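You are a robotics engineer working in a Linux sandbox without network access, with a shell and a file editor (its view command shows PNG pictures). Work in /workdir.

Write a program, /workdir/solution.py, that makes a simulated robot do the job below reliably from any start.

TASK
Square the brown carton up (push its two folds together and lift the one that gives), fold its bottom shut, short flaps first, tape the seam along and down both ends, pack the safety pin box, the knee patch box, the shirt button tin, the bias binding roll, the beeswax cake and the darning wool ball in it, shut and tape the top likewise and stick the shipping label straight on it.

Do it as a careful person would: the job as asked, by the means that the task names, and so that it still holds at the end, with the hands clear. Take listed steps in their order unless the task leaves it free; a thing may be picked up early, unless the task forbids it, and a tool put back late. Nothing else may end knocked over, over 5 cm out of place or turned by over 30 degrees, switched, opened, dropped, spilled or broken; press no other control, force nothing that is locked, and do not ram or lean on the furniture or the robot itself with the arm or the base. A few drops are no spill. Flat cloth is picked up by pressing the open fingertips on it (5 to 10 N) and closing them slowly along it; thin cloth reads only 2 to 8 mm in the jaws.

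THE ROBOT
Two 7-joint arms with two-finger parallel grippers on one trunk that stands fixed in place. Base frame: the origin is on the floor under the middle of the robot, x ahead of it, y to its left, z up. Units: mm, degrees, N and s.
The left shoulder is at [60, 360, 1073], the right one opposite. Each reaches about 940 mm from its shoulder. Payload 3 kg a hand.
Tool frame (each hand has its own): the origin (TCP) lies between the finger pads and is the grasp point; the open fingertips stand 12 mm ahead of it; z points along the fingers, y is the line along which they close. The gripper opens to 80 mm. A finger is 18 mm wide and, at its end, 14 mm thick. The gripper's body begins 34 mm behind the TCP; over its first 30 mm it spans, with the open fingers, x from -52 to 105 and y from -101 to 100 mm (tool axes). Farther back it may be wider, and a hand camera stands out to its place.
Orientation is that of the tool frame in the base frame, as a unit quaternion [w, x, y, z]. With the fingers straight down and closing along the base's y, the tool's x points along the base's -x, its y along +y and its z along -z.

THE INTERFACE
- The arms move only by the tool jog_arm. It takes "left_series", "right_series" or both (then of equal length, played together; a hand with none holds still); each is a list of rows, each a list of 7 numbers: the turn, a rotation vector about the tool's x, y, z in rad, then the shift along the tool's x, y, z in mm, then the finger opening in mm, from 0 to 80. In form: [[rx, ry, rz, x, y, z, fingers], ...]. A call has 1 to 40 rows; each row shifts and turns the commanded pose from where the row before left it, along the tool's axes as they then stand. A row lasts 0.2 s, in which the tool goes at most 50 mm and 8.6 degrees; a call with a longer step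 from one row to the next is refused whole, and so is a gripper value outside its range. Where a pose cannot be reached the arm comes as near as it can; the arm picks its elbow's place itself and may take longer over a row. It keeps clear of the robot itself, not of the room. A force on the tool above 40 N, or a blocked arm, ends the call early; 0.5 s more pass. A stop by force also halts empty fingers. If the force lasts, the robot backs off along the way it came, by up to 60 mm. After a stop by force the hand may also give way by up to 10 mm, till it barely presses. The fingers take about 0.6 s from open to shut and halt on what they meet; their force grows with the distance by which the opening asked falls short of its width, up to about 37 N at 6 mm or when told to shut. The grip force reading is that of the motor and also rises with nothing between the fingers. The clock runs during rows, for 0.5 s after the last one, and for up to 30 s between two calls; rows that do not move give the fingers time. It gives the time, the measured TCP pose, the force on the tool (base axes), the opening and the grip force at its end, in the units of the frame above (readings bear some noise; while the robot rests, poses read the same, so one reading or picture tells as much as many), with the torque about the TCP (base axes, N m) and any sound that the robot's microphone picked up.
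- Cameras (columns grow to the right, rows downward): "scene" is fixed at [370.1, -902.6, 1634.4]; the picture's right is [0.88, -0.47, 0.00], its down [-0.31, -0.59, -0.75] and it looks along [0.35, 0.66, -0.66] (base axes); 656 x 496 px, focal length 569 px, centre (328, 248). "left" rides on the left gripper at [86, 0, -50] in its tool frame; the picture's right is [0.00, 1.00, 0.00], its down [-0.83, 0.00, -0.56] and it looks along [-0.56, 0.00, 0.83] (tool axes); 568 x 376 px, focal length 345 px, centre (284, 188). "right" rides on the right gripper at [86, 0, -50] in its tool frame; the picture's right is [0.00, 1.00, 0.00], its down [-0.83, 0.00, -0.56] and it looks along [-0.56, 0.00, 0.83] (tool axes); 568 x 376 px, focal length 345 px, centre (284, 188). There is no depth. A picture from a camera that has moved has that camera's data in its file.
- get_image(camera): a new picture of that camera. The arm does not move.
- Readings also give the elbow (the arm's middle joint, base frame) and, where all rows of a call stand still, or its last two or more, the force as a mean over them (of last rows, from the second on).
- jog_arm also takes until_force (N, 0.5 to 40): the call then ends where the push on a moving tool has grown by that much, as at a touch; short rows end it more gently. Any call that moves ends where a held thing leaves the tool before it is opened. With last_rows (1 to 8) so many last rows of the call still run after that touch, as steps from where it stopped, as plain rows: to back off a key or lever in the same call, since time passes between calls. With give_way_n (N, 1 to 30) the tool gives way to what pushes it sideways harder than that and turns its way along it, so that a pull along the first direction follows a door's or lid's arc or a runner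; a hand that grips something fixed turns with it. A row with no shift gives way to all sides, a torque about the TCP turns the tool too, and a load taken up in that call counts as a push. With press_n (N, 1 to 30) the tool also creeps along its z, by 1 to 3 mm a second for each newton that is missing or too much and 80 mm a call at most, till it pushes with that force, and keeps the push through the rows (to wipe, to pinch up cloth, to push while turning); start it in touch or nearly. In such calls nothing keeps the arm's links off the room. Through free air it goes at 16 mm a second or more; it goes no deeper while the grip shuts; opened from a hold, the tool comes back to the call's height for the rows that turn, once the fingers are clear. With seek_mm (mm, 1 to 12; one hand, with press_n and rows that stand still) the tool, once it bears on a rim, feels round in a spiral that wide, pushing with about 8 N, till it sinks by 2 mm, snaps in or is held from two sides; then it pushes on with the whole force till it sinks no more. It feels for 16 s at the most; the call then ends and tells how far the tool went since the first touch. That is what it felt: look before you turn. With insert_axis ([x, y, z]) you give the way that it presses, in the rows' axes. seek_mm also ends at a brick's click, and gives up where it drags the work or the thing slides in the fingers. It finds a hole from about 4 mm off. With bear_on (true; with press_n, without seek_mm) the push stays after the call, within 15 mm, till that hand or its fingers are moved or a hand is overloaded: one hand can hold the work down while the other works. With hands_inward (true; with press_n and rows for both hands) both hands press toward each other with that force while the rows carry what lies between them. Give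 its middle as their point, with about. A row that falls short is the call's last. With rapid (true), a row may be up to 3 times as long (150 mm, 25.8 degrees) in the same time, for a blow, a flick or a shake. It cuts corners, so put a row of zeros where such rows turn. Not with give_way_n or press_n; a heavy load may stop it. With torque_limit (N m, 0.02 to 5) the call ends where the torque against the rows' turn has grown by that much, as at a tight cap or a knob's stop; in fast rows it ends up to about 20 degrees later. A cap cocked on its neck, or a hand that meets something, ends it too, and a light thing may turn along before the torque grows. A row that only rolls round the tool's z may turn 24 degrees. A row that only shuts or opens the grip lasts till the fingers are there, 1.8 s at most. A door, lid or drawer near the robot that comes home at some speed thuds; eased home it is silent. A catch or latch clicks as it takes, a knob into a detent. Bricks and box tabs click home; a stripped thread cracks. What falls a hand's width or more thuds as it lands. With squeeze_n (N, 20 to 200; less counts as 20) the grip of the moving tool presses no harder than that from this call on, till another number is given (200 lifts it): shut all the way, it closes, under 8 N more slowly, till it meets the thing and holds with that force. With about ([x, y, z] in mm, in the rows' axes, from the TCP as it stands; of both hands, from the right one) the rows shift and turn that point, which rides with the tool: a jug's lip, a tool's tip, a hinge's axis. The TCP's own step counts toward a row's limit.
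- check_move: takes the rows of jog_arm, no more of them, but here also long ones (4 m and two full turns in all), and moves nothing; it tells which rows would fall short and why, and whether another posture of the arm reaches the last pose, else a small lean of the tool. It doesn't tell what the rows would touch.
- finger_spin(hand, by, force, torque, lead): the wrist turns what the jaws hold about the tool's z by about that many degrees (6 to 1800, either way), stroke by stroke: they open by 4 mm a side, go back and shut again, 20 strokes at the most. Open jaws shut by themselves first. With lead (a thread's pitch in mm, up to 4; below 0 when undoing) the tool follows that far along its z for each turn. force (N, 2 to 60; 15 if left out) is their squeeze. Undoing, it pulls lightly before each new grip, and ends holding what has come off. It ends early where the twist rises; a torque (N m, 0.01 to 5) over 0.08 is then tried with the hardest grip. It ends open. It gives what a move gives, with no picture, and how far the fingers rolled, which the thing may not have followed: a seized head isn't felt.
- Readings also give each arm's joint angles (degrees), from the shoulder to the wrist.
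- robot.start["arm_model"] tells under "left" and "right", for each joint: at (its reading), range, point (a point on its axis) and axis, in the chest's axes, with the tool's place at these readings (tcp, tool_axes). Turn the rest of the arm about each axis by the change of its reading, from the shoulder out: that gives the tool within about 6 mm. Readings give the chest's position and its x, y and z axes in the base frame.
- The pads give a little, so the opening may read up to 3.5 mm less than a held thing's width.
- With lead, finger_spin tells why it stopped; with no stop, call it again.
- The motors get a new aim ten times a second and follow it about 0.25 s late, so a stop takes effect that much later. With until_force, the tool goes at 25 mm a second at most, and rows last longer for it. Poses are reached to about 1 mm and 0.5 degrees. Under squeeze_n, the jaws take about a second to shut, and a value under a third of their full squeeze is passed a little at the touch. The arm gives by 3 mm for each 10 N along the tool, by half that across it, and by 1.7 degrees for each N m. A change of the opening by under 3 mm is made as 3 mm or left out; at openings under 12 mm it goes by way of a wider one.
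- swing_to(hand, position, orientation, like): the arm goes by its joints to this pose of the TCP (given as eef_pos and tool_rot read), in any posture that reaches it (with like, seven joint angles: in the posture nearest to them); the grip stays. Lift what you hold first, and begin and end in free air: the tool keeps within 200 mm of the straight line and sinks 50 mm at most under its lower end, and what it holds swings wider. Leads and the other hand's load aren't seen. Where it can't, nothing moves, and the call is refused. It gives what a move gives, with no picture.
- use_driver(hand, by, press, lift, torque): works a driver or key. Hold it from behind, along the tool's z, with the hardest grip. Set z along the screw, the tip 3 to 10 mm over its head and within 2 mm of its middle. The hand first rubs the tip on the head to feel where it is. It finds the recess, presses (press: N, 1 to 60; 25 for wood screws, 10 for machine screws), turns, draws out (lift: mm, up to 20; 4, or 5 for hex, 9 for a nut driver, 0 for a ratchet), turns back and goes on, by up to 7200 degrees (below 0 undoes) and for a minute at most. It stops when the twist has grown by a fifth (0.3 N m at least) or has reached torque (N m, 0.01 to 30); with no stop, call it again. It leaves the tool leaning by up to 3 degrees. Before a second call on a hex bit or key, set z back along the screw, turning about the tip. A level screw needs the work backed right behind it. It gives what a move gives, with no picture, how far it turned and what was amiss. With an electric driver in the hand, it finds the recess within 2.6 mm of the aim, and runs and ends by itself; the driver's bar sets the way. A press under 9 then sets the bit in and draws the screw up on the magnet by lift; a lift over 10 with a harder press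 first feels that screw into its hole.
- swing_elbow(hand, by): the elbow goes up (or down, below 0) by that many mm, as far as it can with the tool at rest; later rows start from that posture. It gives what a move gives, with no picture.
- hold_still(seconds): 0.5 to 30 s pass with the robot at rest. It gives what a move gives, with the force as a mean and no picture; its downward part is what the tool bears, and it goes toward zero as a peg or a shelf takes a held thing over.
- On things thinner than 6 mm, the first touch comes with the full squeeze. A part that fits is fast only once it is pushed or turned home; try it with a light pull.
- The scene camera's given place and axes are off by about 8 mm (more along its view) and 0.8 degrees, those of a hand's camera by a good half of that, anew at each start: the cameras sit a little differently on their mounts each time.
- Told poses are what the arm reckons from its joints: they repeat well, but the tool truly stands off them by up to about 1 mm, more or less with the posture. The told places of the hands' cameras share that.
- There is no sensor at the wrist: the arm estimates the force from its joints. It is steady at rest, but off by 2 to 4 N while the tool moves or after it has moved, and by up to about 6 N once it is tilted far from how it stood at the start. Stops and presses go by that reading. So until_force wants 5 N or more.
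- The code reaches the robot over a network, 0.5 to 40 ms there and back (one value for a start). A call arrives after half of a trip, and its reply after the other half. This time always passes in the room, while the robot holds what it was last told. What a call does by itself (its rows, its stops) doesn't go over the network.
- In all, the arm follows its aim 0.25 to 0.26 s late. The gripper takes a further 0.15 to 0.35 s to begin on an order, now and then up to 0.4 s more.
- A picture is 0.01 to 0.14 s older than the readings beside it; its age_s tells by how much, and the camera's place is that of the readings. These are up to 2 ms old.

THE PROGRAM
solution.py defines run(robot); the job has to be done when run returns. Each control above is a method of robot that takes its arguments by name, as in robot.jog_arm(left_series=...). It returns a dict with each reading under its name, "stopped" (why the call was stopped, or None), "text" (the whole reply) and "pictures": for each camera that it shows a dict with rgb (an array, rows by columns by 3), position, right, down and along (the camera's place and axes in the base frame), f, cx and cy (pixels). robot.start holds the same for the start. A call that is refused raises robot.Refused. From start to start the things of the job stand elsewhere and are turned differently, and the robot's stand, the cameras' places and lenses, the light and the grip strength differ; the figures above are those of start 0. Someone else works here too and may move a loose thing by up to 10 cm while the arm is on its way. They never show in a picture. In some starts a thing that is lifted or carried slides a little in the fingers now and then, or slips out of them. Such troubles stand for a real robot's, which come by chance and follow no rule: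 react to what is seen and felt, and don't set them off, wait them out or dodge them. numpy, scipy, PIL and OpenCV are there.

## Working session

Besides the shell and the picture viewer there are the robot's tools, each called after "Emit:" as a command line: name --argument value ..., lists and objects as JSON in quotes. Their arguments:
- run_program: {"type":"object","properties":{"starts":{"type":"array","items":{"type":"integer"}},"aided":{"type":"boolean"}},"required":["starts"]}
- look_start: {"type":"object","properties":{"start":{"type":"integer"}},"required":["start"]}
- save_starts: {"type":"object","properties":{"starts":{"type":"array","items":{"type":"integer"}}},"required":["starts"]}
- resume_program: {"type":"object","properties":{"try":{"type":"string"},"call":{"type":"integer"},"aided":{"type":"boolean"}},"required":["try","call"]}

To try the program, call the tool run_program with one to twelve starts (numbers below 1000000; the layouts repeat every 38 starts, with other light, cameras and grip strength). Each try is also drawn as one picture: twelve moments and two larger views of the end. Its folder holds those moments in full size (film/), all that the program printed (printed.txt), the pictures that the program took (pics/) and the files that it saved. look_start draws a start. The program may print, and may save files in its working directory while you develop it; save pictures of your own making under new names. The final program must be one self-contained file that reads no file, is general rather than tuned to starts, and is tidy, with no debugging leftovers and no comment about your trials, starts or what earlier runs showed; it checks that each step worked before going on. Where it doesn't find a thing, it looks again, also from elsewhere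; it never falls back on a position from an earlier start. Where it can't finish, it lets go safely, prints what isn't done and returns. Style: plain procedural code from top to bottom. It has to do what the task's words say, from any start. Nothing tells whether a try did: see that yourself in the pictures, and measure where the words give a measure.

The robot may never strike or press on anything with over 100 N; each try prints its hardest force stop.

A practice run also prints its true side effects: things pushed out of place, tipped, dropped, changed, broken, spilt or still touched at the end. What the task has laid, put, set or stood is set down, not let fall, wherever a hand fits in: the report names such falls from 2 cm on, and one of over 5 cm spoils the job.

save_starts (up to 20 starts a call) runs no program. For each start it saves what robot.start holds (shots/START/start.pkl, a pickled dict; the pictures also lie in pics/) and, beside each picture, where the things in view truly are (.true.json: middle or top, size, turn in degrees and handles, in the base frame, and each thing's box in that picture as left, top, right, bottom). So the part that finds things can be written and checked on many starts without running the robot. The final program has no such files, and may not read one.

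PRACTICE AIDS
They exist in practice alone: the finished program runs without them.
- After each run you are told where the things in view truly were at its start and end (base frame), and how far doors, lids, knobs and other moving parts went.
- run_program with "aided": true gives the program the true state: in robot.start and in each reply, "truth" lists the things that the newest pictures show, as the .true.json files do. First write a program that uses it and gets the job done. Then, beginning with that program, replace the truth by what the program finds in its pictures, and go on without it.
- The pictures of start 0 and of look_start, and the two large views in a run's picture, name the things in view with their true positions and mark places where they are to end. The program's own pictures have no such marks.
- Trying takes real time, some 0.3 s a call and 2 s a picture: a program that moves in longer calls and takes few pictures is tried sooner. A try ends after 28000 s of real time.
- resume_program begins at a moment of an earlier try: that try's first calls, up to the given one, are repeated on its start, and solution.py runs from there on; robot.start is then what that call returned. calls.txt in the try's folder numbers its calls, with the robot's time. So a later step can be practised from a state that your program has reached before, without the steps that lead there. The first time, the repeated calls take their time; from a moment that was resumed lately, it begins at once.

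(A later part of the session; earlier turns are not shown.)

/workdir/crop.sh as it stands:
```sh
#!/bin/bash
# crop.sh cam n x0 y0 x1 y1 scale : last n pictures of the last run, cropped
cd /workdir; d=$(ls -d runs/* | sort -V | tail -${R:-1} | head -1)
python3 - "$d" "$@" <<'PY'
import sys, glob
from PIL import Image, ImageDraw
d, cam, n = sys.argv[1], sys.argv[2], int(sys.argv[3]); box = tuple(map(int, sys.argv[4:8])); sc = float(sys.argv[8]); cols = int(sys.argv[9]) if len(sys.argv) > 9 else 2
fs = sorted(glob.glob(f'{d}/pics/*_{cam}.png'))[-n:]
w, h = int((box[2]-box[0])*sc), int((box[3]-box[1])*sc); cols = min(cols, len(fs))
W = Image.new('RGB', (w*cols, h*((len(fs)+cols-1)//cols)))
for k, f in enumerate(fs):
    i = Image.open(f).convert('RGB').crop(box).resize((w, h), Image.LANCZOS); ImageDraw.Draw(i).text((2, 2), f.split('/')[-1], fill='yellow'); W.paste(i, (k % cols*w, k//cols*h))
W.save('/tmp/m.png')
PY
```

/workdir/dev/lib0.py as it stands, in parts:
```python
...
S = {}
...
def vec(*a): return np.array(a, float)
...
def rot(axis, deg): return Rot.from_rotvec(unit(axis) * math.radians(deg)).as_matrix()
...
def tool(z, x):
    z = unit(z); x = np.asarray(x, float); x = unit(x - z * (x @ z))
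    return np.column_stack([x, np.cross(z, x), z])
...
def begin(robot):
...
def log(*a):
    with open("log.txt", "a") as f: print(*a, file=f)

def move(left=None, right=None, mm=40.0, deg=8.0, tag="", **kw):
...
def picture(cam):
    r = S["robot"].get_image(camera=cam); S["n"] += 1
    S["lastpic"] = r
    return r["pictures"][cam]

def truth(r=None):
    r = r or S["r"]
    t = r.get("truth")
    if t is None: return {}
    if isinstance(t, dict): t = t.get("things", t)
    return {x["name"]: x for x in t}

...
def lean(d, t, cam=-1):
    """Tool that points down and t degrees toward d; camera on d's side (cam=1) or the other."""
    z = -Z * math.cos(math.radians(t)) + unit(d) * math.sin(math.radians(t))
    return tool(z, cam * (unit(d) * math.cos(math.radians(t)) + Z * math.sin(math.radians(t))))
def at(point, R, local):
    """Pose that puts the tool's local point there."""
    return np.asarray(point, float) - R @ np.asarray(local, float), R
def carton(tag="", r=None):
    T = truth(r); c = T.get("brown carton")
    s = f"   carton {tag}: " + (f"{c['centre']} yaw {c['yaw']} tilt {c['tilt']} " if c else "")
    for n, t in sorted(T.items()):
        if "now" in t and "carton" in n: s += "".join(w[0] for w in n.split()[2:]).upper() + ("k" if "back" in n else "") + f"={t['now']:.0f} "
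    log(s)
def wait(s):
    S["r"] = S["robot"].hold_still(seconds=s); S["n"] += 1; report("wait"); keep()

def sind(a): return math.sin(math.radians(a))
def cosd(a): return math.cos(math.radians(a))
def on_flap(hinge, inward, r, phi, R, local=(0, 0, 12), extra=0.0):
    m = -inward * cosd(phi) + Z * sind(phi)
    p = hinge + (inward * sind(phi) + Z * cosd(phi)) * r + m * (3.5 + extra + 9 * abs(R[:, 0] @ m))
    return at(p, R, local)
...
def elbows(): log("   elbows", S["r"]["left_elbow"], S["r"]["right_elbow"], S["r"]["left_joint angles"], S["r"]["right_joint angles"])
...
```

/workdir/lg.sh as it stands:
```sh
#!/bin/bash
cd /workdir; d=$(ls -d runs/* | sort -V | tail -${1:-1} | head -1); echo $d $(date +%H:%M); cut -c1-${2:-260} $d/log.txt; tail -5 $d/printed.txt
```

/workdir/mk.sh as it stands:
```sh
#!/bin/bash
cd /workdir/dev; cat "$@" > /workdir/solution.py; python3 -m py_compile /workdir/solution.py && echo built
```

```bash
cd /workdir/dev; for f in e19 e20 e23 e24 e25; do echo "=== $f"; cat $f.py; done; cat vis.py layouts.py plan_view.py; cat ../runs/038*/log.txt | cut -c1-250 | tail -40
```

```text
=== e19
RESUME = ("022_start8", 64)
def gun(tag="", r=None):
    T = truth(r)
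    log("   gun", tag, [(n, {k: v for k, v in t.items() if k not in ("name", "box", "size", "foot_top_z", "handles")}) for n, t in T.items() if "tape" in n])
C = vec(629.5, 21, 1051); e = rot(Z, 2) @ Y; l = rot(Z, 2) @ X
def G(a, h, beta): return at(C + e * a + Z * h, tool(l, e * cosd(beta) + Z * sind(beta)), vec(-200.5, -31.5, 13))
def shot(tag):
    picture("scene"); carton(tag, S["lastpic"]); gun("", S["lastpic"])
def go(robot):
    begin(robot)
    move(left=[(S["cmd"]["left"][0] - Z * 6,)])
    c = vec(729, -338, 0); gx = rot(Z, 7) @ X; gy = np.cross(Z, gx)
    R = tool(-Z, -gx); P = c - gx * 60 - gy * 18
    move(right=[(P + Z * 1000, R, 60)])
    move(right=[(P + Z * 922, R, 60)], mm=15)
    move(right=[(None, None, 0)])
    move(right=[(P + Z * 1150, R)], mm=25)
    move(right=[G(-260, 0, 110), G(-150, -55, 85)], mm=25, deg=6); shot("ready")
    move(right=[G(-126.5, -55, 85)], mm=5); carton()
    move(right=[G(-120, -55, 85)], mm=3); shot("pressed")
    move(right=[G(-120, -30, 85)], mm=5); carton()
    move(right=[G(-120, -3, 85)], mm=5); shot("edge")
    move(right=[G(-113.5 + 3 - 10 * cosd(t), 10 * sind(t), 85) for t in (30, 60, 90)] + [G(-80, 10, 80)], mm=5); shot("top")
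=== e20
RESUME = ("023_start8", 78)
def gun(tag="", r=None):
    T = truth(r)
    log("   gun", tag, [(n, {k: v for k, v in t.items() if k not in ("name", "box", "size", "foot_top_z", "handles")}) for n, t in T.items() if "tape" in n])
C = vec(631, 22, 1051); e = rot(Z, 2.5) @ Y; l = rot(Z, 2.5) @ X
def G(a, h, beta): return at(C + e * a + Z * h, tool(l, e * cosd(beta) + Z * sind(beta)), vec(-200.5, -31.5, 13))
def shot(tag):
    picture("scene"); carton(tag, S["lastpic"]); gun("", S["lastpic"])
def go(robot):
    begin(robot)
    move(left=[(S["cmd"]["left"][0] + Z * 40,)], mm=10); carton("left off")
    move(left=[(vec(600, 450, 1200),), (vec(620, 560, 1150), lean(-Y, 40, 1))]); shot("left away")
    move(right=[G(-70, 10, 75), G(0, 9, 60)], mm=10); carton()
    move(right=[G(100, 9, 40)], mm=10); shot("end")
    move(right=[G(113.5 - 3 + 13 * sind(t), -3 + 12 * cosd(t), 30) for t in (0, 30, 60, 90)], mm=4); carton()
    move(right=[G(123, -25, 30)], mm=4); carton()
    move(right=[G(123, -50, 30)], mm=4); shot("down"); picture("left")
    for beta in (40, 50, 60, 70):
        move(right=[G(123, -50, beta)], deg=2); carton(beta)
    picture("left")
    move(right=[G(150, -50, 70)], mm=5); shot("off"); picture("left")
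=== e23
RESUME = ("024_start8", 84)
C = vec(633, 23, 1051); e = rot(Z, 3) @ Y; l = rot(Z, 3) @ X
def G(a, h, beta): return at(C + e * a + Z * h, tool(l, e * cosd(beta) + Z * sind(beta)), vec(-200.5, -31.5, 13))
B = lambda a, b, h: C + e * a + l * b + Z * h
def go(robot):
    begin(robot)
    move(right=[G(108, 9, 10)], deg=4); elbows()
    R = tool(-Z, e); R1 = rot(Y, -25) @ R
    move(left=[(vec(600, 560, 1300), R1), (vec(620, 300, 1320), R1), (vec(640, 60, 1290), R1), (B(-10, 0, 120), R), (B(-10, 0, 25), R)]); elbows()
    move(left=[(B(-10, 0, 9), R)], mm=4); shot("anchored")
    move(right=[G(113.5 - 3 + 13 * sind(t), -3 + 12 * cosd(t), 10) for t in (0, 30, 60, 90)], mm=4); carton()
    move(right=[G(122, -25, 15)], mm=4); carton()
    move(right=[G(122, -55, 20)], mm=4); shot("down"); elbows()
    for beta in (30, 40):
        move(right=[G(122, -55, beta)], deg=2); carton(beta)
    move(right=[G(150, -55, 30)], mm=5); shot("off")
    move(right=[G(175, -55, 30)], mm=5)
    move(right=[G(190, -55, 30)], mm=5)
    move(right=[G(205, -55, 30)], mm=5)
    move(left=[(B(-10, 0, 120), R), (vec(640, 60, 1290), R1), (vec(620, 300, 1320), R1), (vec(600, 560, 1300), R1)])
    move(right=[G(205, 50, 30), G(0, 60, 60), G(-200, 60, 90)])
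    swing("left", *view_pose(vec(560, 370, 1100), vec(630, 130, 1020), -Z)); picture("left")
=== e24
RESUME = ("030_start8", 90)
C = vec(633, 23, 1051); e = rot(Z, 3) @ Y; l = rot(Z, 3) @ X
def G(a, h, beta): return at(C + e * a + Z * h, tool(l, e * cosd(beta) + Z * sind(beta)), vec(-200.5, -31.5, 13))
B = lambda a, b, h: C + e * a + l * b + Z * h
def go(robot):
    begin(robot)
    R = tool(-Z, e); R1 = rot(Y, -25) @ R
    move(right=[G(113.5 - 1 + 13 * sind(t), -1 + 12 * cosd(t), 30) for t in (0, 30, 60, 90)], mm=4); carton()
    f0 = force("left")[1]; a = 125.5
    while force("left")[1] > f0 - 3 and a > 108:
        a -= 2; move(right=[G(a, -2, 30)])
    log("a", a)
    move(right=[G(a, -25, 30)], mm=4); carton()
    move(right=[G(a, -50, 30)], mm=4); shot("down"); elbows()
    move(right=[G(a, -50, 38)], deg=2)
    move(right=[G(a, -50, 45)], deg=2)
    for a in (135, 150, 165, 180, 195, 210): move(right=[G(a, -50, 45)], mm=5)
    move(right=[G(190, -50, 20)], mm=5)
    move(left=[(B(-10, 0, 120), R), (vec(640, 60, 1290), R1), (vec(620, 300, 1320), R1), (vec(600, 560, 1300), R1)])
    move(right=[G(170, 50, 20), G(0, 60, 60), G(-200, 60, 90)])
    swing("left", *view_pose(vec(560, 370, 1100), vec(630, 130, 1020), -Z)); picture("left")
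=== e25
RESUME = ("035_start8", 126)
C = vec(633, 22, 1051); e = rot(Z, 3) @ Y; l = rot(Z, 3) @ X
def G(a, h, beta): return at(C + e * a + Z * h, tool(l, e * cosd(beta) + Z * sind(beta)), vec(-200.5, -31.5, 13))
B = lambda a, b, h: C + e * a + l * b + Z * h
def go(robot):
    begin(robot)
    R = tool(-Z, e); R1 = rot(Y, -25) @ R
    c = vec(729, -338, 0); gx = rot(Z, 7) @ X; gy = np.cross(Z, gx)
    Rg = tool(-Z, -gx); P = c - gx * 60 - gy * 18
    def H(side, t, roll, d, h):
        z = -side * e
        base = tool(z * cosd(t) - Z * sind(t), -Z)
        if roll >= 180: base = tool(z * cosd(t) - Z * sind(t), Z)
        elif roll > 0: base = rot(e, roll) @ base
        return (*at(vec(C[0], C[1], h) + side * e * (113.5 + d), base, vec(0, 0, 12)), 80)
    both = lambda L, **k: move(left=[H(1, *w) for w in L], right=[H(-1, *w) for w in L], **k)
    both([(50, 0, 40, 1080), (50, 0, 30, 1005)]); shot("flip ready")
    both([(50, 0, 10, 1005)], mm=5); carton()
    both([(50, 0, 5, 1005)], mm=2); carton()
    both([(50, 0, 3, 1005)], mm=2); carton()
    both([(50, 0, 3, 1100)], mm=15); shot("lifted")
    both([(t, 0, -4 + 9 * sind(t), 1100) for t in (40, 30, 20, 10, 0)], deg=4); shot("level"); elbows()
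    both([(0, r, -4, 1100) for r in range(15, 91, 15)], deg=8); shot("half"); elbows()
    both([(0, r, -4, 1100) for r in range(105, 181, 15)], deg=8); shot("turned"); elbows()
    both([(t, 180, -4 + 9 * sind(t), 1100) for t in (10, 20, 30, 40, 45)], deg=4); shot("tilted"); elbows()
    both([(45, 180, 2.4, 960)], mm=20); carton()
    both([(45, 180, 2.4, 925)], mm=4); carton()
    both([(45, 180, 30, 930), (45, 180, 50, 1080)], mm=10); shot("flipped")
import json, numpy as np, cv2
from PIL import Image
def load(path):
    path = path[:-4] if path.endswith('.png') else path
    c = json.load(open(path + '.json')); c = {k: (np.array(v, float) if isinstance(v, list) else v) for k, v in c.items()}
    c['rgb'] = np.array(Image.open(path + '.png').convert('RGB')); return c
def project(c, P):
    d = np.asarray(P, float) - c['position']; z = d @ c['along']
    return np.stack([c['cx'] + c['f'] * (d @ c['right']) / z, c['cy'] + c['f'] * (d @ c['down']) / z], -1)
def ray(c, u, v): return c['along'] + c['right'] * (u - c['cx']) / c['f'] + c['down'] * (v - c['cy']) / c['f']
def onz(c, u, v, z):
    r = ray(c, u, v); return c['position'] + r * (z - c['position'][2]) / r[2]
def rectify(c, o, e1, e2, n1, n2, res, grid=10):
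    a, b = np.meshgrid(np.arange(int(n1/res)) * res, np.arange(int(n2/res)) * res)
    P = np.asarray(o, float) + a[..., None] * np.asarray(e1, float) + b[..., None] * np.asarray(e2, float)
    uv = project(c, P).astype(np.float32) - 0.5
    im = cv2.remap(c['rgb'], uv[..., 0], uv[..., 1], cv2.INTER_CUBIC)
    if grid:
        ov = im.copy()
        for k in np.arange(0, n1, grid): cv2.line(ov, (int(k/res), 0), (int(k/res), im.shape[0]), (255, 255, 0) if k % (5*grid) == 0 else (255, 255, 255), 1)
        for k in np.arange(0, n2, grid): cv2.line(ov, (0, int(k/res)), (im.shape[1], int(k/res)), (255, 255, 0) if k % (5*grid) == 0 else (255, 255, 255), 1)
        im = (0.7*im + 0.3*ov).astype(np.uint8)
    return im
def save(im, path): Image.fromarray(im).save(path)
def tri(obs):
    A = np.zeros((3,3)); b = np.zeros(3)
    for c,u,v in obs:
        r = ray(c,u,v); r/=np.linalg.norm(r); M = np.eye(3)-np.outer(r,r); A+=M; b+=M@c['position']
    return np.linalg.solve(A,b)
import json, glob, numpy as np, math
def things(s):
    T = {}
    for f in sorted(glob.glob(f'/workdir/shots/{s}/pics/*.true.json')):
        for t in json.load(open(f))['things']: T.setdefault(t['name'], t)
    return T
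def rect(c, size, yaw):
    u = np.array([math.cos(math.radians(yaw)), math.sin(math.radians(yaw))]); w = np.array([-u[1], u[0]])
    return np.array([np.array(c[:2]) + u*a*size[0]/2 + w*b*size[1]/2 for a, b in ((-1,-1),(1,-1),(1,1),(-1,1))])
ITEMS = ["safety pin box", "knee patch box", "shirt button tin", "bias binding roll", "beeswax cake", "darning wool ball"]
if __name__ == '__main__':
    import cv2
    W = np.full((5*250, 8*200, 3), 255, np.uint8)
    for s in range(38):
        T = things(s); ox, oy = s % 8 * 200, s // 8 * 250
        px = lambda P: np.array([[ox + 100 - (p[1]+50)/7, oy + 200 - (p[0]-300)/7*1.0] for p in P]).astype(np.int32)
        c = T.get('brown carton')
        if c:
            u = np.array([math.cos(math.radians(c['yaw'])), math.sin(math.radians(c['yaw']))])
            cv2.polylines(W, [px(rect(np.array(c['centre'][:2]) + 75*u, (370, 242), c['yaw']))], True, (30, 80, 160), 1)
        for n, col in (('teal tape gun', (128,128,0)), ('order tray', (0,120,255)), ('shipping label', (0,0,0))) + tuple((i, (0,0,255)) for i in ITEMS):
            if n in T: cv2.polylines(W, [px(rect(T[n]['centre'], T[n]['size'], T[n]['yaw']))], True, col, 1)
        for y in (360, -360): cv2.circle(W, tuple(px([(60, y)])[0]), 3, (0,0,0), -1)
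        cv2.circle(W, tuple(px([(660, 0)])[0]), 2, (255,0,0), -1)
        cv2.putText(W, str(s), (ox+5, oy+100), 0, 0.5, (0,0,0))
        g = T.get('teal tape gun'); lb = T.get('shipping label')
        its = np.array([T[i]['centre'] for i in ITEMS if i in T])
        print(s, c and (c['centre'][:2], c['yaw']), 'gun', g and (g['centre'][:2], g['yaw']), 'label', lb and (lb['centre'][:2], lb['yaw']), 'items', len(its), its[:, :2].min(0), its[:, :2].max(0))
    cv2.imwrite('/tmp/m.png', W[60:])
import sys; sys.path.insert(0,'/workdir/dev')
from vis import *; from layouts import *
ims=[]
for s in map(int, sys.argv[1:]):
    c=load(f'/workdir/shots/{s}/pics/000_scene'); T=things(s)
    res=4.0
    im=rectify(c,(1200,700,880),(0,-1,0),(-1,0,0),1500,900,res,0).copy()
    px=lambda P: np.array([[(700-p[1])/res,(1200-p[0])/res] for p in P]).astype(np.int32)
    k=T.get('brown carton')
    if k:
        u = np.array([math.cos(math.radians(k['yaw'])), math.sin(math.radians(k['yaw']))])
        cv2.polylines(im,[px(rect(np.array(k['centre'][:2])+75*u,(370,242),k['yaw']))],True,(255,255,0),1)
    for n in ('teal tape gun','order tray','shipping label'):
        if n in T: cv2.polylines(im,[px(rect(T[n]['centre'],T[n]['size'],T[n]['yaw']))],True,(255,0,255),1)
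    cv2.circle(im,tuple(px([(630,0)])[0]),3,(255,0,0),-1)
    cv2.putText(im,str(s),(5,20),0,0.7,(255,255,255),2); ims.append(im)
while len(ims)%5: ims.append(ims[0]*0)
save(np.vstack([np.hstack(ims[i:i+5]) for i in range(0,len(ims),5)]),'/tmp/m.png')
       None
tilt 10 80
[135]  t=249 |l 626,167,1023.2 e=0.9/0.2 F=1.0,2.9,-1.5 g=79.8 |r 642,-125,1021.7 e=3.1/0.4 F=2.4,2.0,0.6 g=80.0
       None
[136]  t=251 |l 627,148,1023.6 e=6.2/0.1 F=0.2,15.9,-0.8 g=80.0 |r 642,-106,1022.1 e=8.7/0.5 F=5.4,-10.5,-0.4 g=80.0
       {'name': 'brown carton inside', 'top': [635.0, 22.0, 1041.0], 'size': [208.0, 138.0], 'yaw': -87.0}
[137]  t=252 |l 627,148,1035.6 e=6.1/0.2 F=0.7,15.4,-0.7 g=80.0 |r 642,-106,1033.6 e=8.6/0.6 F=4.5,-10.5,-1.1 g=80.0
       {'name': 'brown carton inside', 'top': [635.0, 22.0, 1053.0], 'size': [208.0, 138.0], 'yaw': -87.0}
[138] wait t=255 |l 627,148,1035.6 e=6.1/0.2 F=0.6,15.4,-0.6 g=80.0 |r 642,-106,1033.8 e=8.6/0.6 F=4.5,-10.6,-1.1 g=80.0
       {'name': 'brown carton inside', 'top': [635.0, 22.0, 1053.0], 'size': [208.0, 138.0], 'yaw': -87.0}
[139]  t=256 |l 628,148,1023.6 e=6.4/0.2 F=-0.5,15.2,-0.2 g=80.0 |r 642,-106,1022.0 e=8.8/0.5 F=4.5,-10.7,-0.9 g=80.0
       {'name': 'brown carton inside', 'top': [635.0, 22.0, 1041.0], 'size': [208.0, 138.0], 'yaw': -87.0}
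[140]  t=258 |l 625,168,1024.2 e=0.6/0.3 F=2.1,3.7,1.8 g=79.8 |r 642,-125,1022.8 e=2.2/0.4 F=0.2,1.2,0.4 g=80.0
       None
tilt 25 80
[141]  t=259 |l 626,167,1026.6 e=0.7/0.2 F=1.4,3.0,-0.2 g=79.8 |r 642,-123,1025.1 e=2.4/0.4 F=2.0,0.7,-0.7 g=80.0
       None
[142]  t=261 |l 628,149,1027.5 e=6.5/0.3 F=0.6,14.2,0.3 g=79.5 |r 642,-107,1025.2 e=8.2/0.4 F=3.6,-9.3,-0.7 g=80.0
       None
[143]  t=262 |l 628,150,1039.0 e=6.6/0.3 F=0.3,12.9,-0.1 g=79.5 |r 642,-107,1037.2 e=8.3/0.4 F=2.1,-8.6,-1.2 g=80.0
       None
[144] wait t=265 |l 628,150,1039.1 e=6.6/0.3 F=0.2,12.9,-0.1 g=79.5 |r 641,-107,1037.9 e=8.0/0.4 F=2.2,-8.3,-0.6 g=80.0
       None
[145]  t=266 |l 628,150,1027.8 e=6.7/0.1 F=-0.6,13.6,0.3 g=79.5 |r 641,-106,1025.4 e=7.8/0.4 F=1.8,-9.5,-0.3 g=80.0
       None
[146]  t=268 |l 626,166,1026.8 e=0.4/0.1 F=1.3,2.1,0.6 g=79.8 |r 642,-123,1025.5 e=2.2/0.3 F=1.2,1.7,-0.3 g=80.0
       None
tilt 25 20
[147]  t=270 |l 626,166,1026.9 e=0.2/0.1 F=1.1,2.0,0.6 g=20.0 |r 642,-123,1025.4 e=2.3/0.4 F=1.3,1.6,-0.3 g=20.0
       None
[148]  t=272 |l 627,150,1026.9 e=6.6/0.3 F=0.3,13.6,-0.2 g=20.0 |r 642,-107,1025.8 e=8.1/0.4 F=2.6,-9.0,-1.1 g=20.0
       None
[149]  t=274 |l 628,149,1038.4 e=6.3/0.3 F=1.1,13.0,-0.1 g=20.0 |r 642,-107,1037.3 e=8.5/0.4 F=3.4,-10.7,-1.8 g=20.0
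       None
[150] wait t=276 |l 628,149,1038.4 e=6.2/0.3 F=1.1,12.9,0.0 g=20.0 |r 642,-107,1037.4 e=8.4/0.5 F=3.4,-10.7,-1.8 g=20.0
       None
[151]  t=277 |l 628,149,1027.2 e=6.3/0.4 F=1.0,13.5,1.2 g=20.0 |r 641,-107,1025.7 e=8.2/0.5 F=1.9,-9.2,-0.5 g=20.0
       None
[152]  t=279 |l 625,167,1026.2 e=1.4/0.1 F=0.4,2.4,0.3 g=20.0 |r 641,-124,1025.2 e=2.6/0.4 F=2.6,1.7,-0.2 g=20.0
       None
```

View /workdir/start0/pics/000_scene.png

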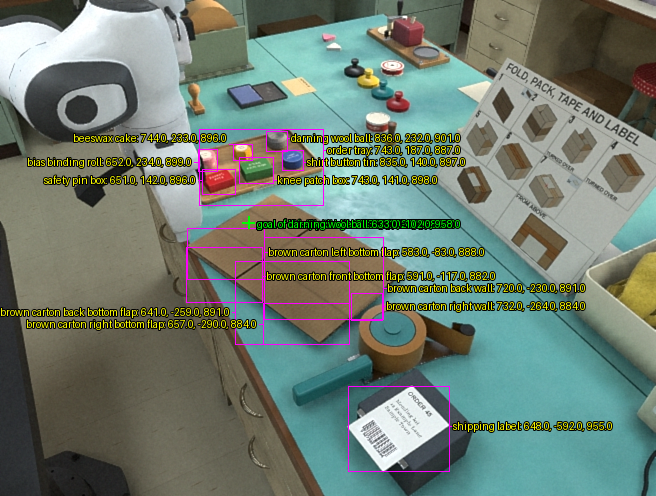

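```bash
cd /workdir; cat > dev/e27.py <<'EOF'
RESUME = ("036_start8", 128)
C = vec(633, 22, 1051); e = rot(Z, 3) @ Y; l = rot(Z, 3) @ X
def go(robot):
    begin(robot)
    def H(side, t, roll, d, h, g=80):
        z = -side * e
        base = tool(z * cosd(t) - Z * sind(t), -Z)
        if roll >= 180: base = tool(z * cosd(t) - Z * sind(t), Z)
        elif roll > 0: base = rot(e, roll) @ base
        return (*at(vec(C[0], C[1], h) + side * e * (113.5 + d), base, vec(0, 0, 12)), g)
    def both(L, **k):
        move(left=[H(1, *w) for w in L], right=[H(-1, *w) for w in L], **k)
    def see():
        picture("scene"); log("      ", truth(S["lastpic"]).get("brown carton inside"), truth(S["lastpic"]).get("brown carton", {}).get("centre"))
    for t, g in ((20, 80), (28, 80), (36, 80), (44, 80)):
        log("tilt", t, g)
        d = -7 + 9 * sind(t); z = 1010
        both([(t, 0, 20, z, g)], mm=10); both([(t, 0, d, z, g)], mm=3)
        both([(t, 0, d, z + 12, g)], mm=3); see()
        both([(t, 0, d, z, g)], mm=3); both([(t, 0, 20, z, g)], mm=5)
EOF
./mk.sh lib0.py e27.py
```

```text
built
```

Emit:
resume_program --try "036_start8" --call 128 --aided true

```text
start 8: the program ran to its end; ended at 265 s after 24 calls; force stops 0; side effects: none; picture: runs/039_start8/film.png
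truly, at the start (base frame, mm): brown carton middle [655.0, 56.0, 882.0], turned -54.0 degrees; safety pin box middle [681.0, 374.0, 896.0], turned -27.0 degrees; brown carton inside top [623.0, 33.0, 958.0], turned -54.0 degrees; knee patch box middle [760.0, 327.0, 898.0], turned -35.0 degrees; shirt button tin middle [839.0, 280.0, 897.0], turned -27.0 degrees; bias binding roll middle [728.0, 453.0, 899.0], turned -35.0 degrees; beeswax cake middle [807.0, 406.0, 896.0], turned -27.0 degrees; darning wool ball middle [886.0, 359.0, 901.0], turned -35.0 degrees; shipping label middle [669.0, -505.0, 955.0], turned -89.0 degrees; brown carton back bottom flap middle [675.0, -115.0, 891.0], turned to 0.0 degrees (shut 90.0, open 0.0); brown carton front bottom flap middle [587.0, 7.0, 882.0], turned to 0.0 degrees (shut 90.0, open 0.0); brown carton left bottom flap middle [570.0, 37.0, 888.0], turned to 0.0 degrees (shut 90.0, open 0.0); brown carton back wall middle [743.0, -65.0, 891.0], turned to 178.0 degrees (shut 90.0, open 0.0); brown carton left wall middle [635.0, 84.0, 888.0], turned to 2.0 degrees (shut 90.0, open 0.0); teal tape gun middle [729.0, -338.0, 909.0], turned 7.0 degrees; brown carton back top flap middle [811.0, -16.0, 891.0], turned to 0.0 degrees (shut 90.0, open 0.0)
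truly, at the end (base frame, mm): brown carton middle [556.0, 17.0, 1001.0], turned -86.0 degrees; safety pin box middle [681.0, 374.0, 896.0], turned -27.0 degrees; knee patch box middle [760.0, 327.0, 898.0], turned -35.0 degrees; shirt button tin middle [839.0, 280.0, 897.0], turned -27.0 degrees; beeswax cake middle [807.0, 406.0, 896.0], turned -27.0 degrees; darning wool ball middle [886.0, 359.0, 901.0], turned -35.0 degrees; shipping label middle [669.0, -505.0, 955.0], turned -89.0 degrees; brown carton right wall middle [640.0, -90.0, 1001.0], turned to 89.2 degrees (shut 90.0, open 0.0); brown carton left wall middle [626.0, 133.0, 1001.0], turned to 89.2 degrees (shut 90.0, open 0.0); brown carton right bottom flap middle [638.0, -52.0, 1043.0], turned to 89.7 degrees (shut 90.0, open 0.0); brown carton left bottom flap middle [628.0, 95.0, 1043.0], turned to 89.7 degrees (shut 90.0, open 0.0); brown carton right top flap middle [640.0, -90.0, 922.0], turned to 0.6 degrees (shut 90.0, open 0.0); brown carton left top flap middle [626.0, 134.0, 922.0], turned to -1.3 degrees (shut 90.0, open 0.0); brown carton back bottom flap middle [672.0, 23.0, 1047.0], turned to 89.5 degrees (shut 90.0, open 0.0); brown carton front bottom flap middle [594.0, 20.0, 1047.0], turned to 89.9 degrees (shut 90.0, open 0.0); brown carton back wall middle [710.0, 25.0, 1001.0], turned to 90.8 degrees (shut 90.0, open 0.0)
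truly, parts that move: brown carton back bottom flap turns from 90 (shut) to 0 (open) degrees: 0 at the start, 0 to 89.6 on the way, 89.5 at the end; brown carton front bottom flap turns from 90 (shut) to 0 (open) degrees: 0 at the start, 0 to 90 on the way, 89.9 at the end; brown carton left bottom flap turns from 90 (shut) to 0 (open) degrees: 0 at the start, 0 to 89.7 on the way, 89.7 at the end; brown carton back wall turns from 90 (shut) to 0 (open) degrees: 178 at the start, 90.7 to 178 on the way, 90.8 at the end; brown carton left wall turns from 90 (shut) to 0 (open) degrees: 2 at the start, 2 to 89.3 on the way, 89.2 at the end; brown carton back top flap turns from 90 (shut) to 0 (open) degrees: 0 at the start, 0 to 2 on the way, 1.4 at the end; brown carton left top flap turns from 90 (shut) to 0 (open) degrees: -1.3 at the start, -1.3 to -1.3 on the way, -1.3 at the end; brown carton right wall turns from 90 (shut) to 0 (open) degrees: 89.3 at the start, 89.2 to 89.3 on the way, 89.2 at the end
```

```bash
cd /workdir; ./lg.sh 1 170 | grep -v "^\[.*e=0"
```

```text
runs/039_start8 23:18
tilt 20 80
[130]  t=240 |l 628,149,1013.7 e=6.7/0.2 F=1.2,13.6,0.2 g=79.5 |r 642,-106,1011.9 e=8.3/0.6 F=2.6,-8.9,-0.2 g=80.0
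[131]  t=241 |l 628,149,1025.8 e=6.5/0.2 F=1.1,13.0,0.0 g=79.5 |r 641,-106,1023.6 e=8.3/0.6 F=3.1,-8.9,-1.2 g=80.0
       {'name': 'brown carton inside', 'top': [633.0, 22.0, 1041.0], 'size': [208.0, 138.0], 'yaw': -86.0} [556.0, 17.0, 1001.0]
[133]  t=243 |l 628,149,1014.0 e=6.3/0.3 F=0.9,13.8,0.3 g=79.5 |r 642,-107,1012.5 e=8.7/0.6 F=2.9,-9.4,0.1 g=80.0
tilt 28 80
[135]  t=245 |l 626,167,1014.9 e=1.1/0.3 F=1.6,3.0,0.0 g=79.8 |r 641,-123,1014.0 e=1.9/0.5 F=1.9,1.8,-0.3 g=80.0
[136]  t=247 |l 628,150,1015.8 e=6.5/0.3 F=0.5,14.0,0.7 g=79.5 |r 641,-107,1013.9 e=8.2/0.5 F=1.8,-9.5,-0.1 g=80.0
[137]  t=248 |l 628,149,1027.4 e=6.1/0.3 F=0.0,13.8,-0.1 g=79.5 |r 642,-107,1025.3 e=8.7/0.6 F=2.1,-10.6,-1.6 g=80.0
       {'name': 'brown carton inside', 'top': [633.0, 22.0, 1041.0], 'size': [208.0, 138.0], 'yaw': -86.0} [556.0, 17.0, 1001.0]
[139]  t=250 |l 628,150,1015.4 e=6.7/0.3 F=1.0,14.3,0.8 g=79.5 |r 641,-106,1013.7 e=7.9/0.5 F=3.8,-9.3,-0.8 g=80.0
tilt 36 80
[142]  t=254 |l 628,150,1017.5 e=6.6/0.2 F=0.7,14.0,0.8 g=79.5 |r 642,-107,1016.0 e=8.1/0.4 F=1.8,-10.6,0.1 g=80.0
[143]  t=256 |l 628,150,1029.0 e=6.2/0.2 F=-0.8,13.9,0.8 g=79.5 |r 642,-107,1027.8 e=8.0/0.4 F=2.7,-10.2,-1.5 g=80.0
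       None [556.0, 17.0, 1001.0]
[145]  t=257 |l 627,150,1017.6 e=6.4/0.2 F=-0.4,14.0,1.2 g=79.5 |r 641,-107,1015.6 e=7.9/0.5 F=1.8,-10.8,-0.3 g=80.0
tilt 44 80
[148]  t=261 |l 628,150,1018.6 e=6.4/0.2 F=0.4,13.5,0.1 g=79.5 |r 642,-107,1017.1 e=8.2/0.6 F=2.8,-9.9,-1.4 g=80.0
[149]  t=262 |l 628,149,1030.7 e=6.2/0.2 F=0.4,13.2,0.0 g=79.5 |r 642,-107,1029.5 e=8.4/0.6 F=2.0,-9.4,-0.8 g=80.0
       None [556.0, 17.0, 1001.0]
[151]  t=264 |l 628,149,1018.7 e=6.1/0.3 F=0.1,13.9,-0.2 g=79.5 |r 642,-107,1017.6 e=8.0/0.6 F=2.3,-8.5,0.9 g=80.0
```

```bash
cd /workdir; cat > dev/e28.py <<'EOF'
RESUME = ("036_start8", 128)
C = vec(633, 22, 0); e = rot(Z, 3.5) @ Y; l = rot(Z, 3.5) @ X
def go(robot):
    begin(robot)
    def H(side, roll, d, x, h, g=30, t=0):
        base = rot(e, roll) @ tool(-side * e, -Z)
        base = rot(l, side * t) @ base
        return (*at(C + l * x + Z * h + side * e * (113.5 + d), base, vec(0, 0, 12)), g)
    def both(L, **k):
        move(left=[H(1, *w) for w in L], right=[H(-1, *w) for w in L], **k)
    def see():
        picture("scene"); log("      ", truth(S["lastpic"]).get("brown carton inside"), truth(S["lastpic"]).get("brown carton", {}).get("centre")); carton("", S["lastpic"])
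    both([(0, 40, -48, 1100, 30, 40), (60, 40, -48, 1100, 30, 20), (125, 40, -48, 1100, 30, 0), (125, 20, -48, 1016)]); elbows(); see()
    both([(125, -7, -48, 1016)], mm=3)
    both([(125, -7, -48, 1066)], mm=10); see()
    both([(r, -7, -48 + (r - 125) * 1.3, 1066) for r in range(135, 216, 10)], deg=5); elbows(); see()
    both([(215, -7, 69, 1007)], mm=8); see()
    both([(215, 20, 69, 1007)], mm=5)
    both([(215, 40, 69, 1120)]); see()
EOF
./mk.sh lib0.py e28.py
```

```text
built
```

Emit:
resume_program --try "036_start8" --call 128 --aided true

```text
start 8: the program ran to its end; ended at 255 s after 12 calls; force stops 0; side effects: none; picture: runs/040_start8/film.png
truly, at the start (base frame, mm): brown carton middle [655.0, 56.0, 882.0], turned -54.0 degrees; safety pin box middle [681.0, 374.0, 896.0], turned -27.0 degrees; brown carton inside top [623.0, 33.0, 958.0], turned -54.0 degrees; knee patch box middle [760.0, 327.0, 898.0], turned -35.0 degrees; shirt button tin middle [839.0, 280.0, 897.0], turned -27.0 degrees; bias binding roll middle [728.0, 453.0, 899.0], turned -35.0 degrees; beeswax cake middle [807.0, 406.0, 896.0], turned -27.0 degrees; darning wool ball middle [886.0, 359.0, 901.0], turned -35.0 degrees; shipping label middle [669.0, -505.0, 955.0], turned -89.0 degrees; brown carton back bottom flap middle [675.0, -115.0, 891.0], turned to 0.0 degrees (shut 90.0, open 0.0); brown carton front bottom flap middle [587.0, 7.0, 882.0], turned to 0.0 degrees (shut 90.0, open 0.0); brown carton left bottom flap middle [570.0, 37.0, 888.0], turned to 0.0 degrees (shut 90.0, open 0.0); brown carton back wall middle [743.0, -65.0, 891.0], turned to 178.0 degrees (shut 90.0, open 0.0); brown carton left wall middle [635.0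, 84.0, 888.0], turned to 2.0 degrees (shut 90.0, open 0.0); teal tape gun middle [729.0, -338.0, 909.0], turned 7.0 degrees; brown carton back top flap middle [811.0, -16.0, 891.0], turned to 0.0 degrees (shut 90.0, open 0.0)
truly, at the end (base frame, mm): brown carton middle [689.0, 25.0, 1035.0], turned -86.0 degrees; safety pin box middle [681.0, 374.0, 896.0], turned -27.0 degrees; knee patch box middle [760.0, 327.0, 898.0], turned -35.0 degrees; shirt button tin middle [839.0, 280.0, 897.0], turned -27.0 degrees; bias binding roll middle [728.0, 453.0, 899.0], turned -35.0 degrees; beeswax cake middle [807.0, 406.0, 896.0], turned -27.0 degrees; darning wool ball middle [886.0, 359.0, 901.0], turned -35.0 degrees; shipping label middle [669.0, -505.0, 955.0], turned -89.0 degrees; brown carton right wall middle [697.0, -87.0, 959.0], turned to 89.3 degrees (shut 90.0, open 0.0); brown carton left wall middle [681.0, 136.0, 958.0], turned to 89.3 degrees (shut 90.0, open 0.0); brown carton right bottom flap middle [737.0, -46.0, 958.0], turned to 89.7 degrees (shut 90.0, open 0.0); brown carton left bottom flap middle [726.0, 101.0, 959.0], turned to 89.7 degrees (shut 90.0, open 0.0); brown carton right top flap middle [618.0, -93.0, 959.0], turned to 0.6 degrees (shut 90.0, open 0.0); brown carton left top flap middle [602.0, 131.0, 958.0], turned to -1.3 degrees (shut 90.0, open 0.0); brown carton front bottom flap middle [735.0, 28.0, 997.0], turned to 89.9 degrees (shut 90.0, open 0.0); brown carton front top flap middle [606.0, 19.0, 1035.0], turned to 0.0 degrees (shut 90.0, open 0.0)
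truly, parts that move: brown carton back bottom flap turns from 90 (shut) to 0 (open) degrees: 0 at the start, 0 to 89.6 on the way, 89.5 at the end; brown carton front bottom flap turns from 90 (shut) to 0 (open) degrees: 0 at the start, 0 to 90 on the way, 89.9 at the end; brown carton left bottom flap turns from 90 (shut) to 0 (open) degrees: 0 at the start, 0 to 89.7 on the way, 89.7 at the end; brown carton back wall turns from 90 (shut) to 0 (open) degrees: 178 at the start, 90.7 to 178 on the way, 90.7 at the end; brown carton left wall turns from 90 (shut) to 0 (open) degrees: 2 at the start, 2 to 89.3 on the way, 89.3 at the end; brown carton back top flap turns from 90 (shut) to 0 (open) degrees: 0 at the start, 0 to 2 on the way, 1.3 at the end; brown carton left top flap turns from 90 (shut) to 0 (open) degrees: -1.3 at the start, -1.3 to -1.3 on the way, -1.3 at the end; brown carton right wall turns from 90 (shut) to 0 (open) degrees: 89.3 at the start, 89.3 to 89.3 on the way, 89.3 at the end
```

```bash
cd /workdir; ./lg.sh 1 220; ./crop.sh scene 4 0 0 656 496 0.75
```

```text
runs/040_start8 23:20
[129]  t=242 |l 576,164,1016.0 e=0.9/0.1 F=0.5,3.5,-0.8 g=30.0 |r 595,-128,1014.5 e=2.3/0.3 F=2.4,1.0,1.2 g=29.0
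   elbows [225.1, 377.1, 1354.9] [250.0, -279.0, 1326.0] [-10.9, 16.0, 10.5, 129.3, 90.7, 86.2, -20.1] [37.5, 26.7, -38.3, 120.6, 99.0, 103.4, -16.0]
       {'name': 'brown carton inside', 'top': [633.0, 22.0, 1041.0], 'size': [208.0, 138.0], 'yaw': -87.0} [556.0, 19.0, 1001.0]
   carton : [556.0, 19.0, 1001.0] yaw -87.0 tilt 90 FBF=90 LBF=90 LTF=-1 LW=89 RBF=90 RTF=1 RW=89 
[131]  t=244 |l 578,144,1015.7 e=6.5/0.3 F=-1.5,16.0,1.3 g=30.0 |r 595,-107,1014.5 e=8.8/0.8 F=5.4,-10.8,0.5 g=29.0
[132]  t=246 |l 579,144,1064.8 e=6.6/0.4 F=0.8,16.2,-2.0 g=30.0 |r 596,-108,1063.9 e=9.2/0.9 F=4.3,-10.6,-0.9 g=29.0
       {'name': 'brown carton inside', 'top': [635.0, 21.0, 1091.0], 'size': [208.0, 138.0], 'yaw': -87.0} [558.0, 17.0, 1051.0]
   carton : [558.0, 17.0, 1051.0] yaw -87.0 tilt 90 FBF=90 LBF=90 LTF=-1 LW=89 RBF=90 RTF=1 RW=89 
[134]  t=250 |l 696,151,1065.3 e=7.1/0.5 F=1.2,15.8,0.9 g=30.0 |r 712,-100,1063.0 e=8.6/0.6 F=4.3,-9.9,-2.2 g=29.0
   elbows [275.8, 378.0, 1318.0] [298.1, -270.9, 1279.0] [-9.0, 27.1, 11.4, 105.2, 89.7, 82.9, 83.1] [30.8, 38.3, -33.7, 94.8, 105.5, 102.2, 88.8]
       None [691.0, 25.0, 1093.0]
   carton : [691.0, 25.0, 1093.0] yaw -86.0 tilt 180 BBFk=90 BTFk=1 BWk=91 FBF=90 FTF=0 LBF=90 LTF=-1 LW=89 RTF=1 RW=89 
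[136]  t=252 |l 696,152,1007.5 e=7.2/0.6 F=1.4,15.8,2.3 g=30.0 |r 712,-100,1005.5 e=8.2/0.4 F=2.1,-9.9,1.5 g=29.0
       None [691.0, 25.0, 1036.0]
   carton : [691.0, 25.0, 1036.0] yaw -86.0 tilt 180 BBFk=90 BTFk=1 BWk=91 FBF=90 FTF=0 LBF=90 LTF=-1 LW=89 RTF=1 RW=89 
[138]  t=254 |l 693,172,1006.9 e=0.5/0.2 F=2.3,3.8,-0.2 g=30.0 |r 712,-120,1005.7 e=1.6/0.4 F=2.2,1.6,0.7 g=29.0
[139]  t=255 |l 692,191,1120.2 e=0.6/0.2 F=1.1,3.6,-0.2 g=30.0 |r 714,-139,1117.8 e=2.8/0.6 F=2.5,2.5,-0.4 g=29.0
       None [689.0, 25.0, 1035.0]
   carton : [689.0, 25.0, 1035.0] yaw -86.0 tilt 180 BBFk=90 BWk=91 FBF=90 FTF=0 LBF=90 LTF=-1 LW=89 RTF=1 
```

View /tmp/m.png

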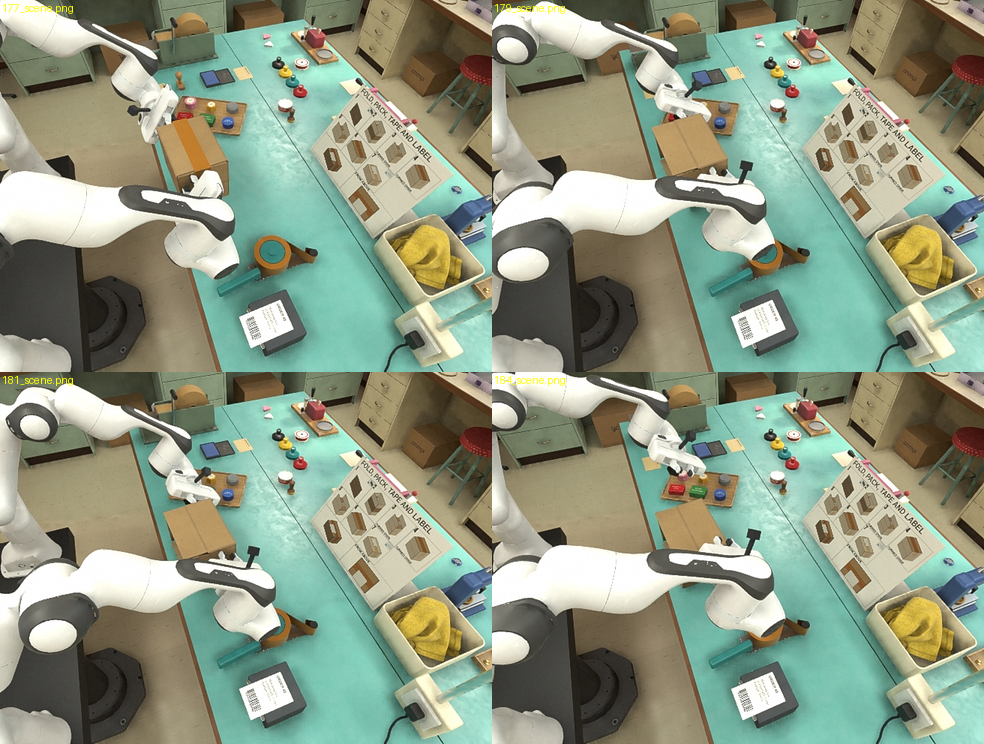

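```bash
cd /workdir; cat > dev/e29.py <<'EOF'
RESUME = ("040_start8", 139)
e = rot(Z, 4) @ Y; l = rot(Z, 4) @ X
def go(robot):
    begin(robot)
    def see(): picture("scene"); carton("", S["lastpic"])
    P = vec(606, 19, 1035.5) - l * 17.5
    G = lambda t: tool(l * cosd(t) - Z * sind(t), -e)
    move(left=[(vec(650, 330, 1200), lean(-Y, 20, 1), 80)], right=[(vec(620, -200, 1220), G(70), 40), (P - l * 70 + Z * 100, G(30), 40), (P - l * 60, G(0), 40)]); elbows()
    move(right=[(P, G(0), 40)], mm=12)
    move(right=[(None, None, 0)]); see()
    C = vec(640, 22, 0); Q = C + l * 77 + Z * 1030.5
    move(right=[(P + Z * 40 + l * 20, G(10)), (P + Z * 70 + l * 70, G(45)), (Q + Z * 30, G(93))], mm=15, deg=4); see()
    move(right=[(Q - Z * 2, G(90))], mm=5); see(); elbows()
    def out(phi, r=58, t=None, extra=-3.5):
        t = max(0, phi - 100) * 0.8 if t is None else t
        return (*on_flap(C + e * 110 + Z * 971.5, e, r, phi, lean(-e, t, -1), extra=extra), 40)
    move(left=[(out(-15)[0] + Z * 80, lean(-e, 0), 40), out(-15)])
    last = 0
    for top in (45, 90, 120, 150):
        move(left=[out(phi) for phi in range(last, top + 1, 15)], mm=6, deg=4); carton(top)
        move(left=[out(phi) for phi in range(top, top // 5 - 1, -15)], mm=6, deg=4); wait(2); see(); last = 15 * (top // 60)
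EOF
./mk.sh lib0.py e29.py
```

```text
built
```

Emit:
resume_program --try "040_start8" --call 139 --aided true

```text
start 8: the program ran to its end; ended at 279 s after 11 calls; force stops 0; side effects: kit box front top is still touched; picture: runs/041_start8/film.png
truly, at the start (base frame, mm): brown carton middle [655.0, 56.0, 882.0], turned -54.0 degrees; safety pin box middle [681.0, 374.0, 896.0], turned -27.0 degrees; brown carton inside top [623.0, 33.0, 958.0], turned -54.0 degrees; knee patch box middle [760.0, 327.0, 898.0], turned -35.0 degrees; shirt button tin middle [839.0, 280.0, 897.0], turned -27.0 degrees; bias binding roll middle [728.0, 453.0, 899.0], turned -35.0 degrees; beeswax cake middle [807.0, 406.0, 896.0], turned -27.0 degrees; darning wool ball middle [886.0, 359.0, 901.0], turned -35.0 degrees; shipping label middle [669.0, -505.0, 955.0], turned -89.0 degrees; brown carton back bottom flap middle [675.0, -115.0, 891.0], turned to 0.0 degrees (shut 90.0, open 0.0); brown carton front bottom flap middle [587.0, 7.0, 882.0], turned to 0.0 degrees (shut 90.0, open 0.0); brown carton left bottom flap middle [570.0, 37.0, 888.0], turned to 0.0 degrees (shut 90.0, open 0.0); brown carton back wall middle [743.0, -65.0, 891.0], turned to 178.0 degrees (shut 90.0, open 0.0); brown carton left wall middle [635.0, 84.0, 888.0], turned to 2.0 degrees (shut 90.0, open 0.0); teal tape gun middle [729.0, -338.0, 909.0], turned 7.0 degrees; brown carton back top flap middle [811.0, -16.0, 891.0], turned to 0.0 degrees (shut 90.0, open 0.0)
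truly, at the end (base frame, mm): brown carton middle [717.0, 29.0, 927.0], turned -86.0 degrees; brown carton inside top [640.0, 23.0, 888.0], turned -86.0 degrees; shirt button tin middle [839.0, 280.0, 897.0], turned -27.0 degrees; darning wool ball middle [886.0, 359.0, 901.0], turned -35.0 degrees; shipping label middle [669.0, -505.0, 955.0], turned -89.0 degrees; brown carton front top flap middle [717.0, 29.0, 1011.0], turned to 0.2 degrees (shut 90.0, open 0.0); brown carton right top flap middle [649.0, -89.0, 1008.0], turned to 0.6 degrees (shut 90.0, open 0.0); brown carton left top flap middle [633.0, 135.0, 1008.0], turned to -1.3 degrees (shut 90.0, open 0.0); brown carton front bottom flap middle [678.0, 26.0, 882.0], turned to 89.9 degrees (shut 90.0, open 0.0); brown carton back top flap middle [565.0, 16.0, 1013.0], turned to 1.3 degrees (shut 90.0, open 0.0); brown carton right wall middle [648.0, -89.0, 928.0], turned to 89.3 degrees (shut 90.0, open 0.0); brown carton left wall middle [632.0, 134.0, 928.0], turned to 89.3 degrees (shut 90.0, open 0.0); brown carton right bottom flap middle [645.0, -51.0, 886.0], turned to 89.7 degrees (shut 90.0, open 0.0); brown carton left bottom flap middle [635.0, 96.0, 886.0], turned to 89.7 degrees (shut 90.0, open 0.0); brown carton back wall middle [564.0, 16.0, 929.0], turned to 90.7 degrees (shut 90.0, open 0.0); brown carton back bottom flap middle [601.0, 19.0, 882.0], turned to 89.5 degrees (shut 90.0, open 0.0)
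truly, parts that move: brown carton back bottom flap turns from 90 (shut) to 0 (open) degrees: 0 at the start, 0 to 89.6 on the way, 89.5 at the end; brown carton front bottom flap turns from 90 (shut) to 0 (open) degrees: 0 at the start, 0 to 90 on the way, 89.9 at the end; brown carton left bottom flap turns from 90 (shut) to 0 (open) degrees: 0 at the start, 0 to 89.7 on the way, 89.7 at the end; brown carton back wall turns from 90 (shut) to 0 (open) degrees: 178 at the start, 90.7 to 178 on the way, 90.7 at the end; brown carton left wall turns from 90 (shut) to 0 (open) degrees: 2 at the start, 2 to 89.3 on the way, 89.3 at the end; brown carton back top flap turns from 90 (shut) to 0 (open) degrees: 0 at the start, 0 to 1.3 on the way, 1.3 at the end; brown carton left top flap turns from 90 (shut) to 0 (open) degrees: -1.3 at the start, -1.3 to -1.3 on the way, -1.3 at the end; brown carton right wall turns from 90 (shut) to 0 (open) degrees: 89.3 at the start, 89.3 to 89.3 on the way, 89.3 at the end
```

```bash
cd /workdir; ./lg.sh 1 220; ./crop.sh scene 6 100 50 500 350 0.8 3
```

```text
runs/041_start8 23:23
[140]  t=264 |l 650,330,1200.6 e=0.7/0.2 F=0.1,1.4,0.2 g=80.0 |r 524,12,1084.1 e=1.9/0.5 F=0.7,1.0,-1.2 g=40.0
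[141]  t=264 |l 650,330,1200.7 e=0.7/0.2 F=0.7,0.9,0.6 g=80.0 |r 529,12,1034.6 e=1.7/0.4 F=1.2,1.3,-2.2 g=40.0
   elbows [170.1, 368.1, 1379.9] [136.0, -265.1, 1376.0] [-7.0, 5.2, 3.6, 94.3, 19.9, 82.1, 83.4] [53.9, 7.3, -4.0, 136.9, -128.3, 65.4, 63.1]
[142]  t=266 |l 650,330,1200.6 e=0.6/0.2 F=0.1,1.6,0.5 g=80.0 |r 589,16,1034.5 e=2.6/0.4 F=-0.2,0.6,-3.1 g=40.0
[143]  t=268 |l 650,330,1200.6 e=0.6/0.2 F=0.1,1.6,0.5 g=80.0 |r 589,16,1035.2 e=2.3/0.3 F=-0.7,0.6,-0.5 g=3.5
   carton : [689.0, 25.0, 1035.0] yaw -86.0 tilt 180 BTFk=1 FBF=90 FTF=1 LBF=90 LTF=-1 LW=89 RTF=1 RW=89 
[145]  t=274 |l 650,330,1200.4 e=0.6/0.2 F=0.5,1.5,0.2 g=80.0 |r 717,27,1058.0 e=2.5/0.3 F=0.9,-0.8,-3.3 g=3.2
   carton : [714.0, 28.0, 957.0] yaw -86.0 tilt 90 BBFk=90 BTFk=1 BWk=91 FBF=90 FTF=-2 LBF=90 LTF=-1 LW=89 RTF=1 RW=89 
[147]  t=276 |l 650,330,1200.5 e=0.5/0.2 F=0.5,2.3,0.3 g=80.0 |r 718,26,1028.6 e=1.5/0.5 F=-0.2,-0.7,2.3 g=3.2
   carton : [717.0, 29.0, 927.0] yaw -86.0 tilt 90 BBFk=90 BTFk=1 BWk=91 FBF=90 FTF=0 LBF=90 LTF=-1 LW=89 RTF=1 RW=89 
   elbows [170.1, 368.1, 1379.9] [308.9, -226.0, 1235.9] [-7.0, 5.2, 3.6, 94.3, 19.9, 82.1, 83.4] [26.0, 45.5, 7.6, 56.9, -5.2, 78.0, -61.6]
[149]  t=279 |l 640,192,1148.5 e=139.2/67.0 F=-0.1,1.1,0.2 g=40.0 |r 718,26,1028.6 e=1.4/0.3 F=-0.1,-0.8,2.7 g=3.2 <left hand out of reach, approached as far as the arm can: row 15 (row 15: the arm would meet the other a
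   carton abort: [717.0, 29.0, 927.0] yaw -86.0 tilt 90 BBFk=90 BTFk=1 BWk=91 FBF=90 FTF=0 LBF=90 LTF=-1 LW=89 RTF=1 RW=89 
```

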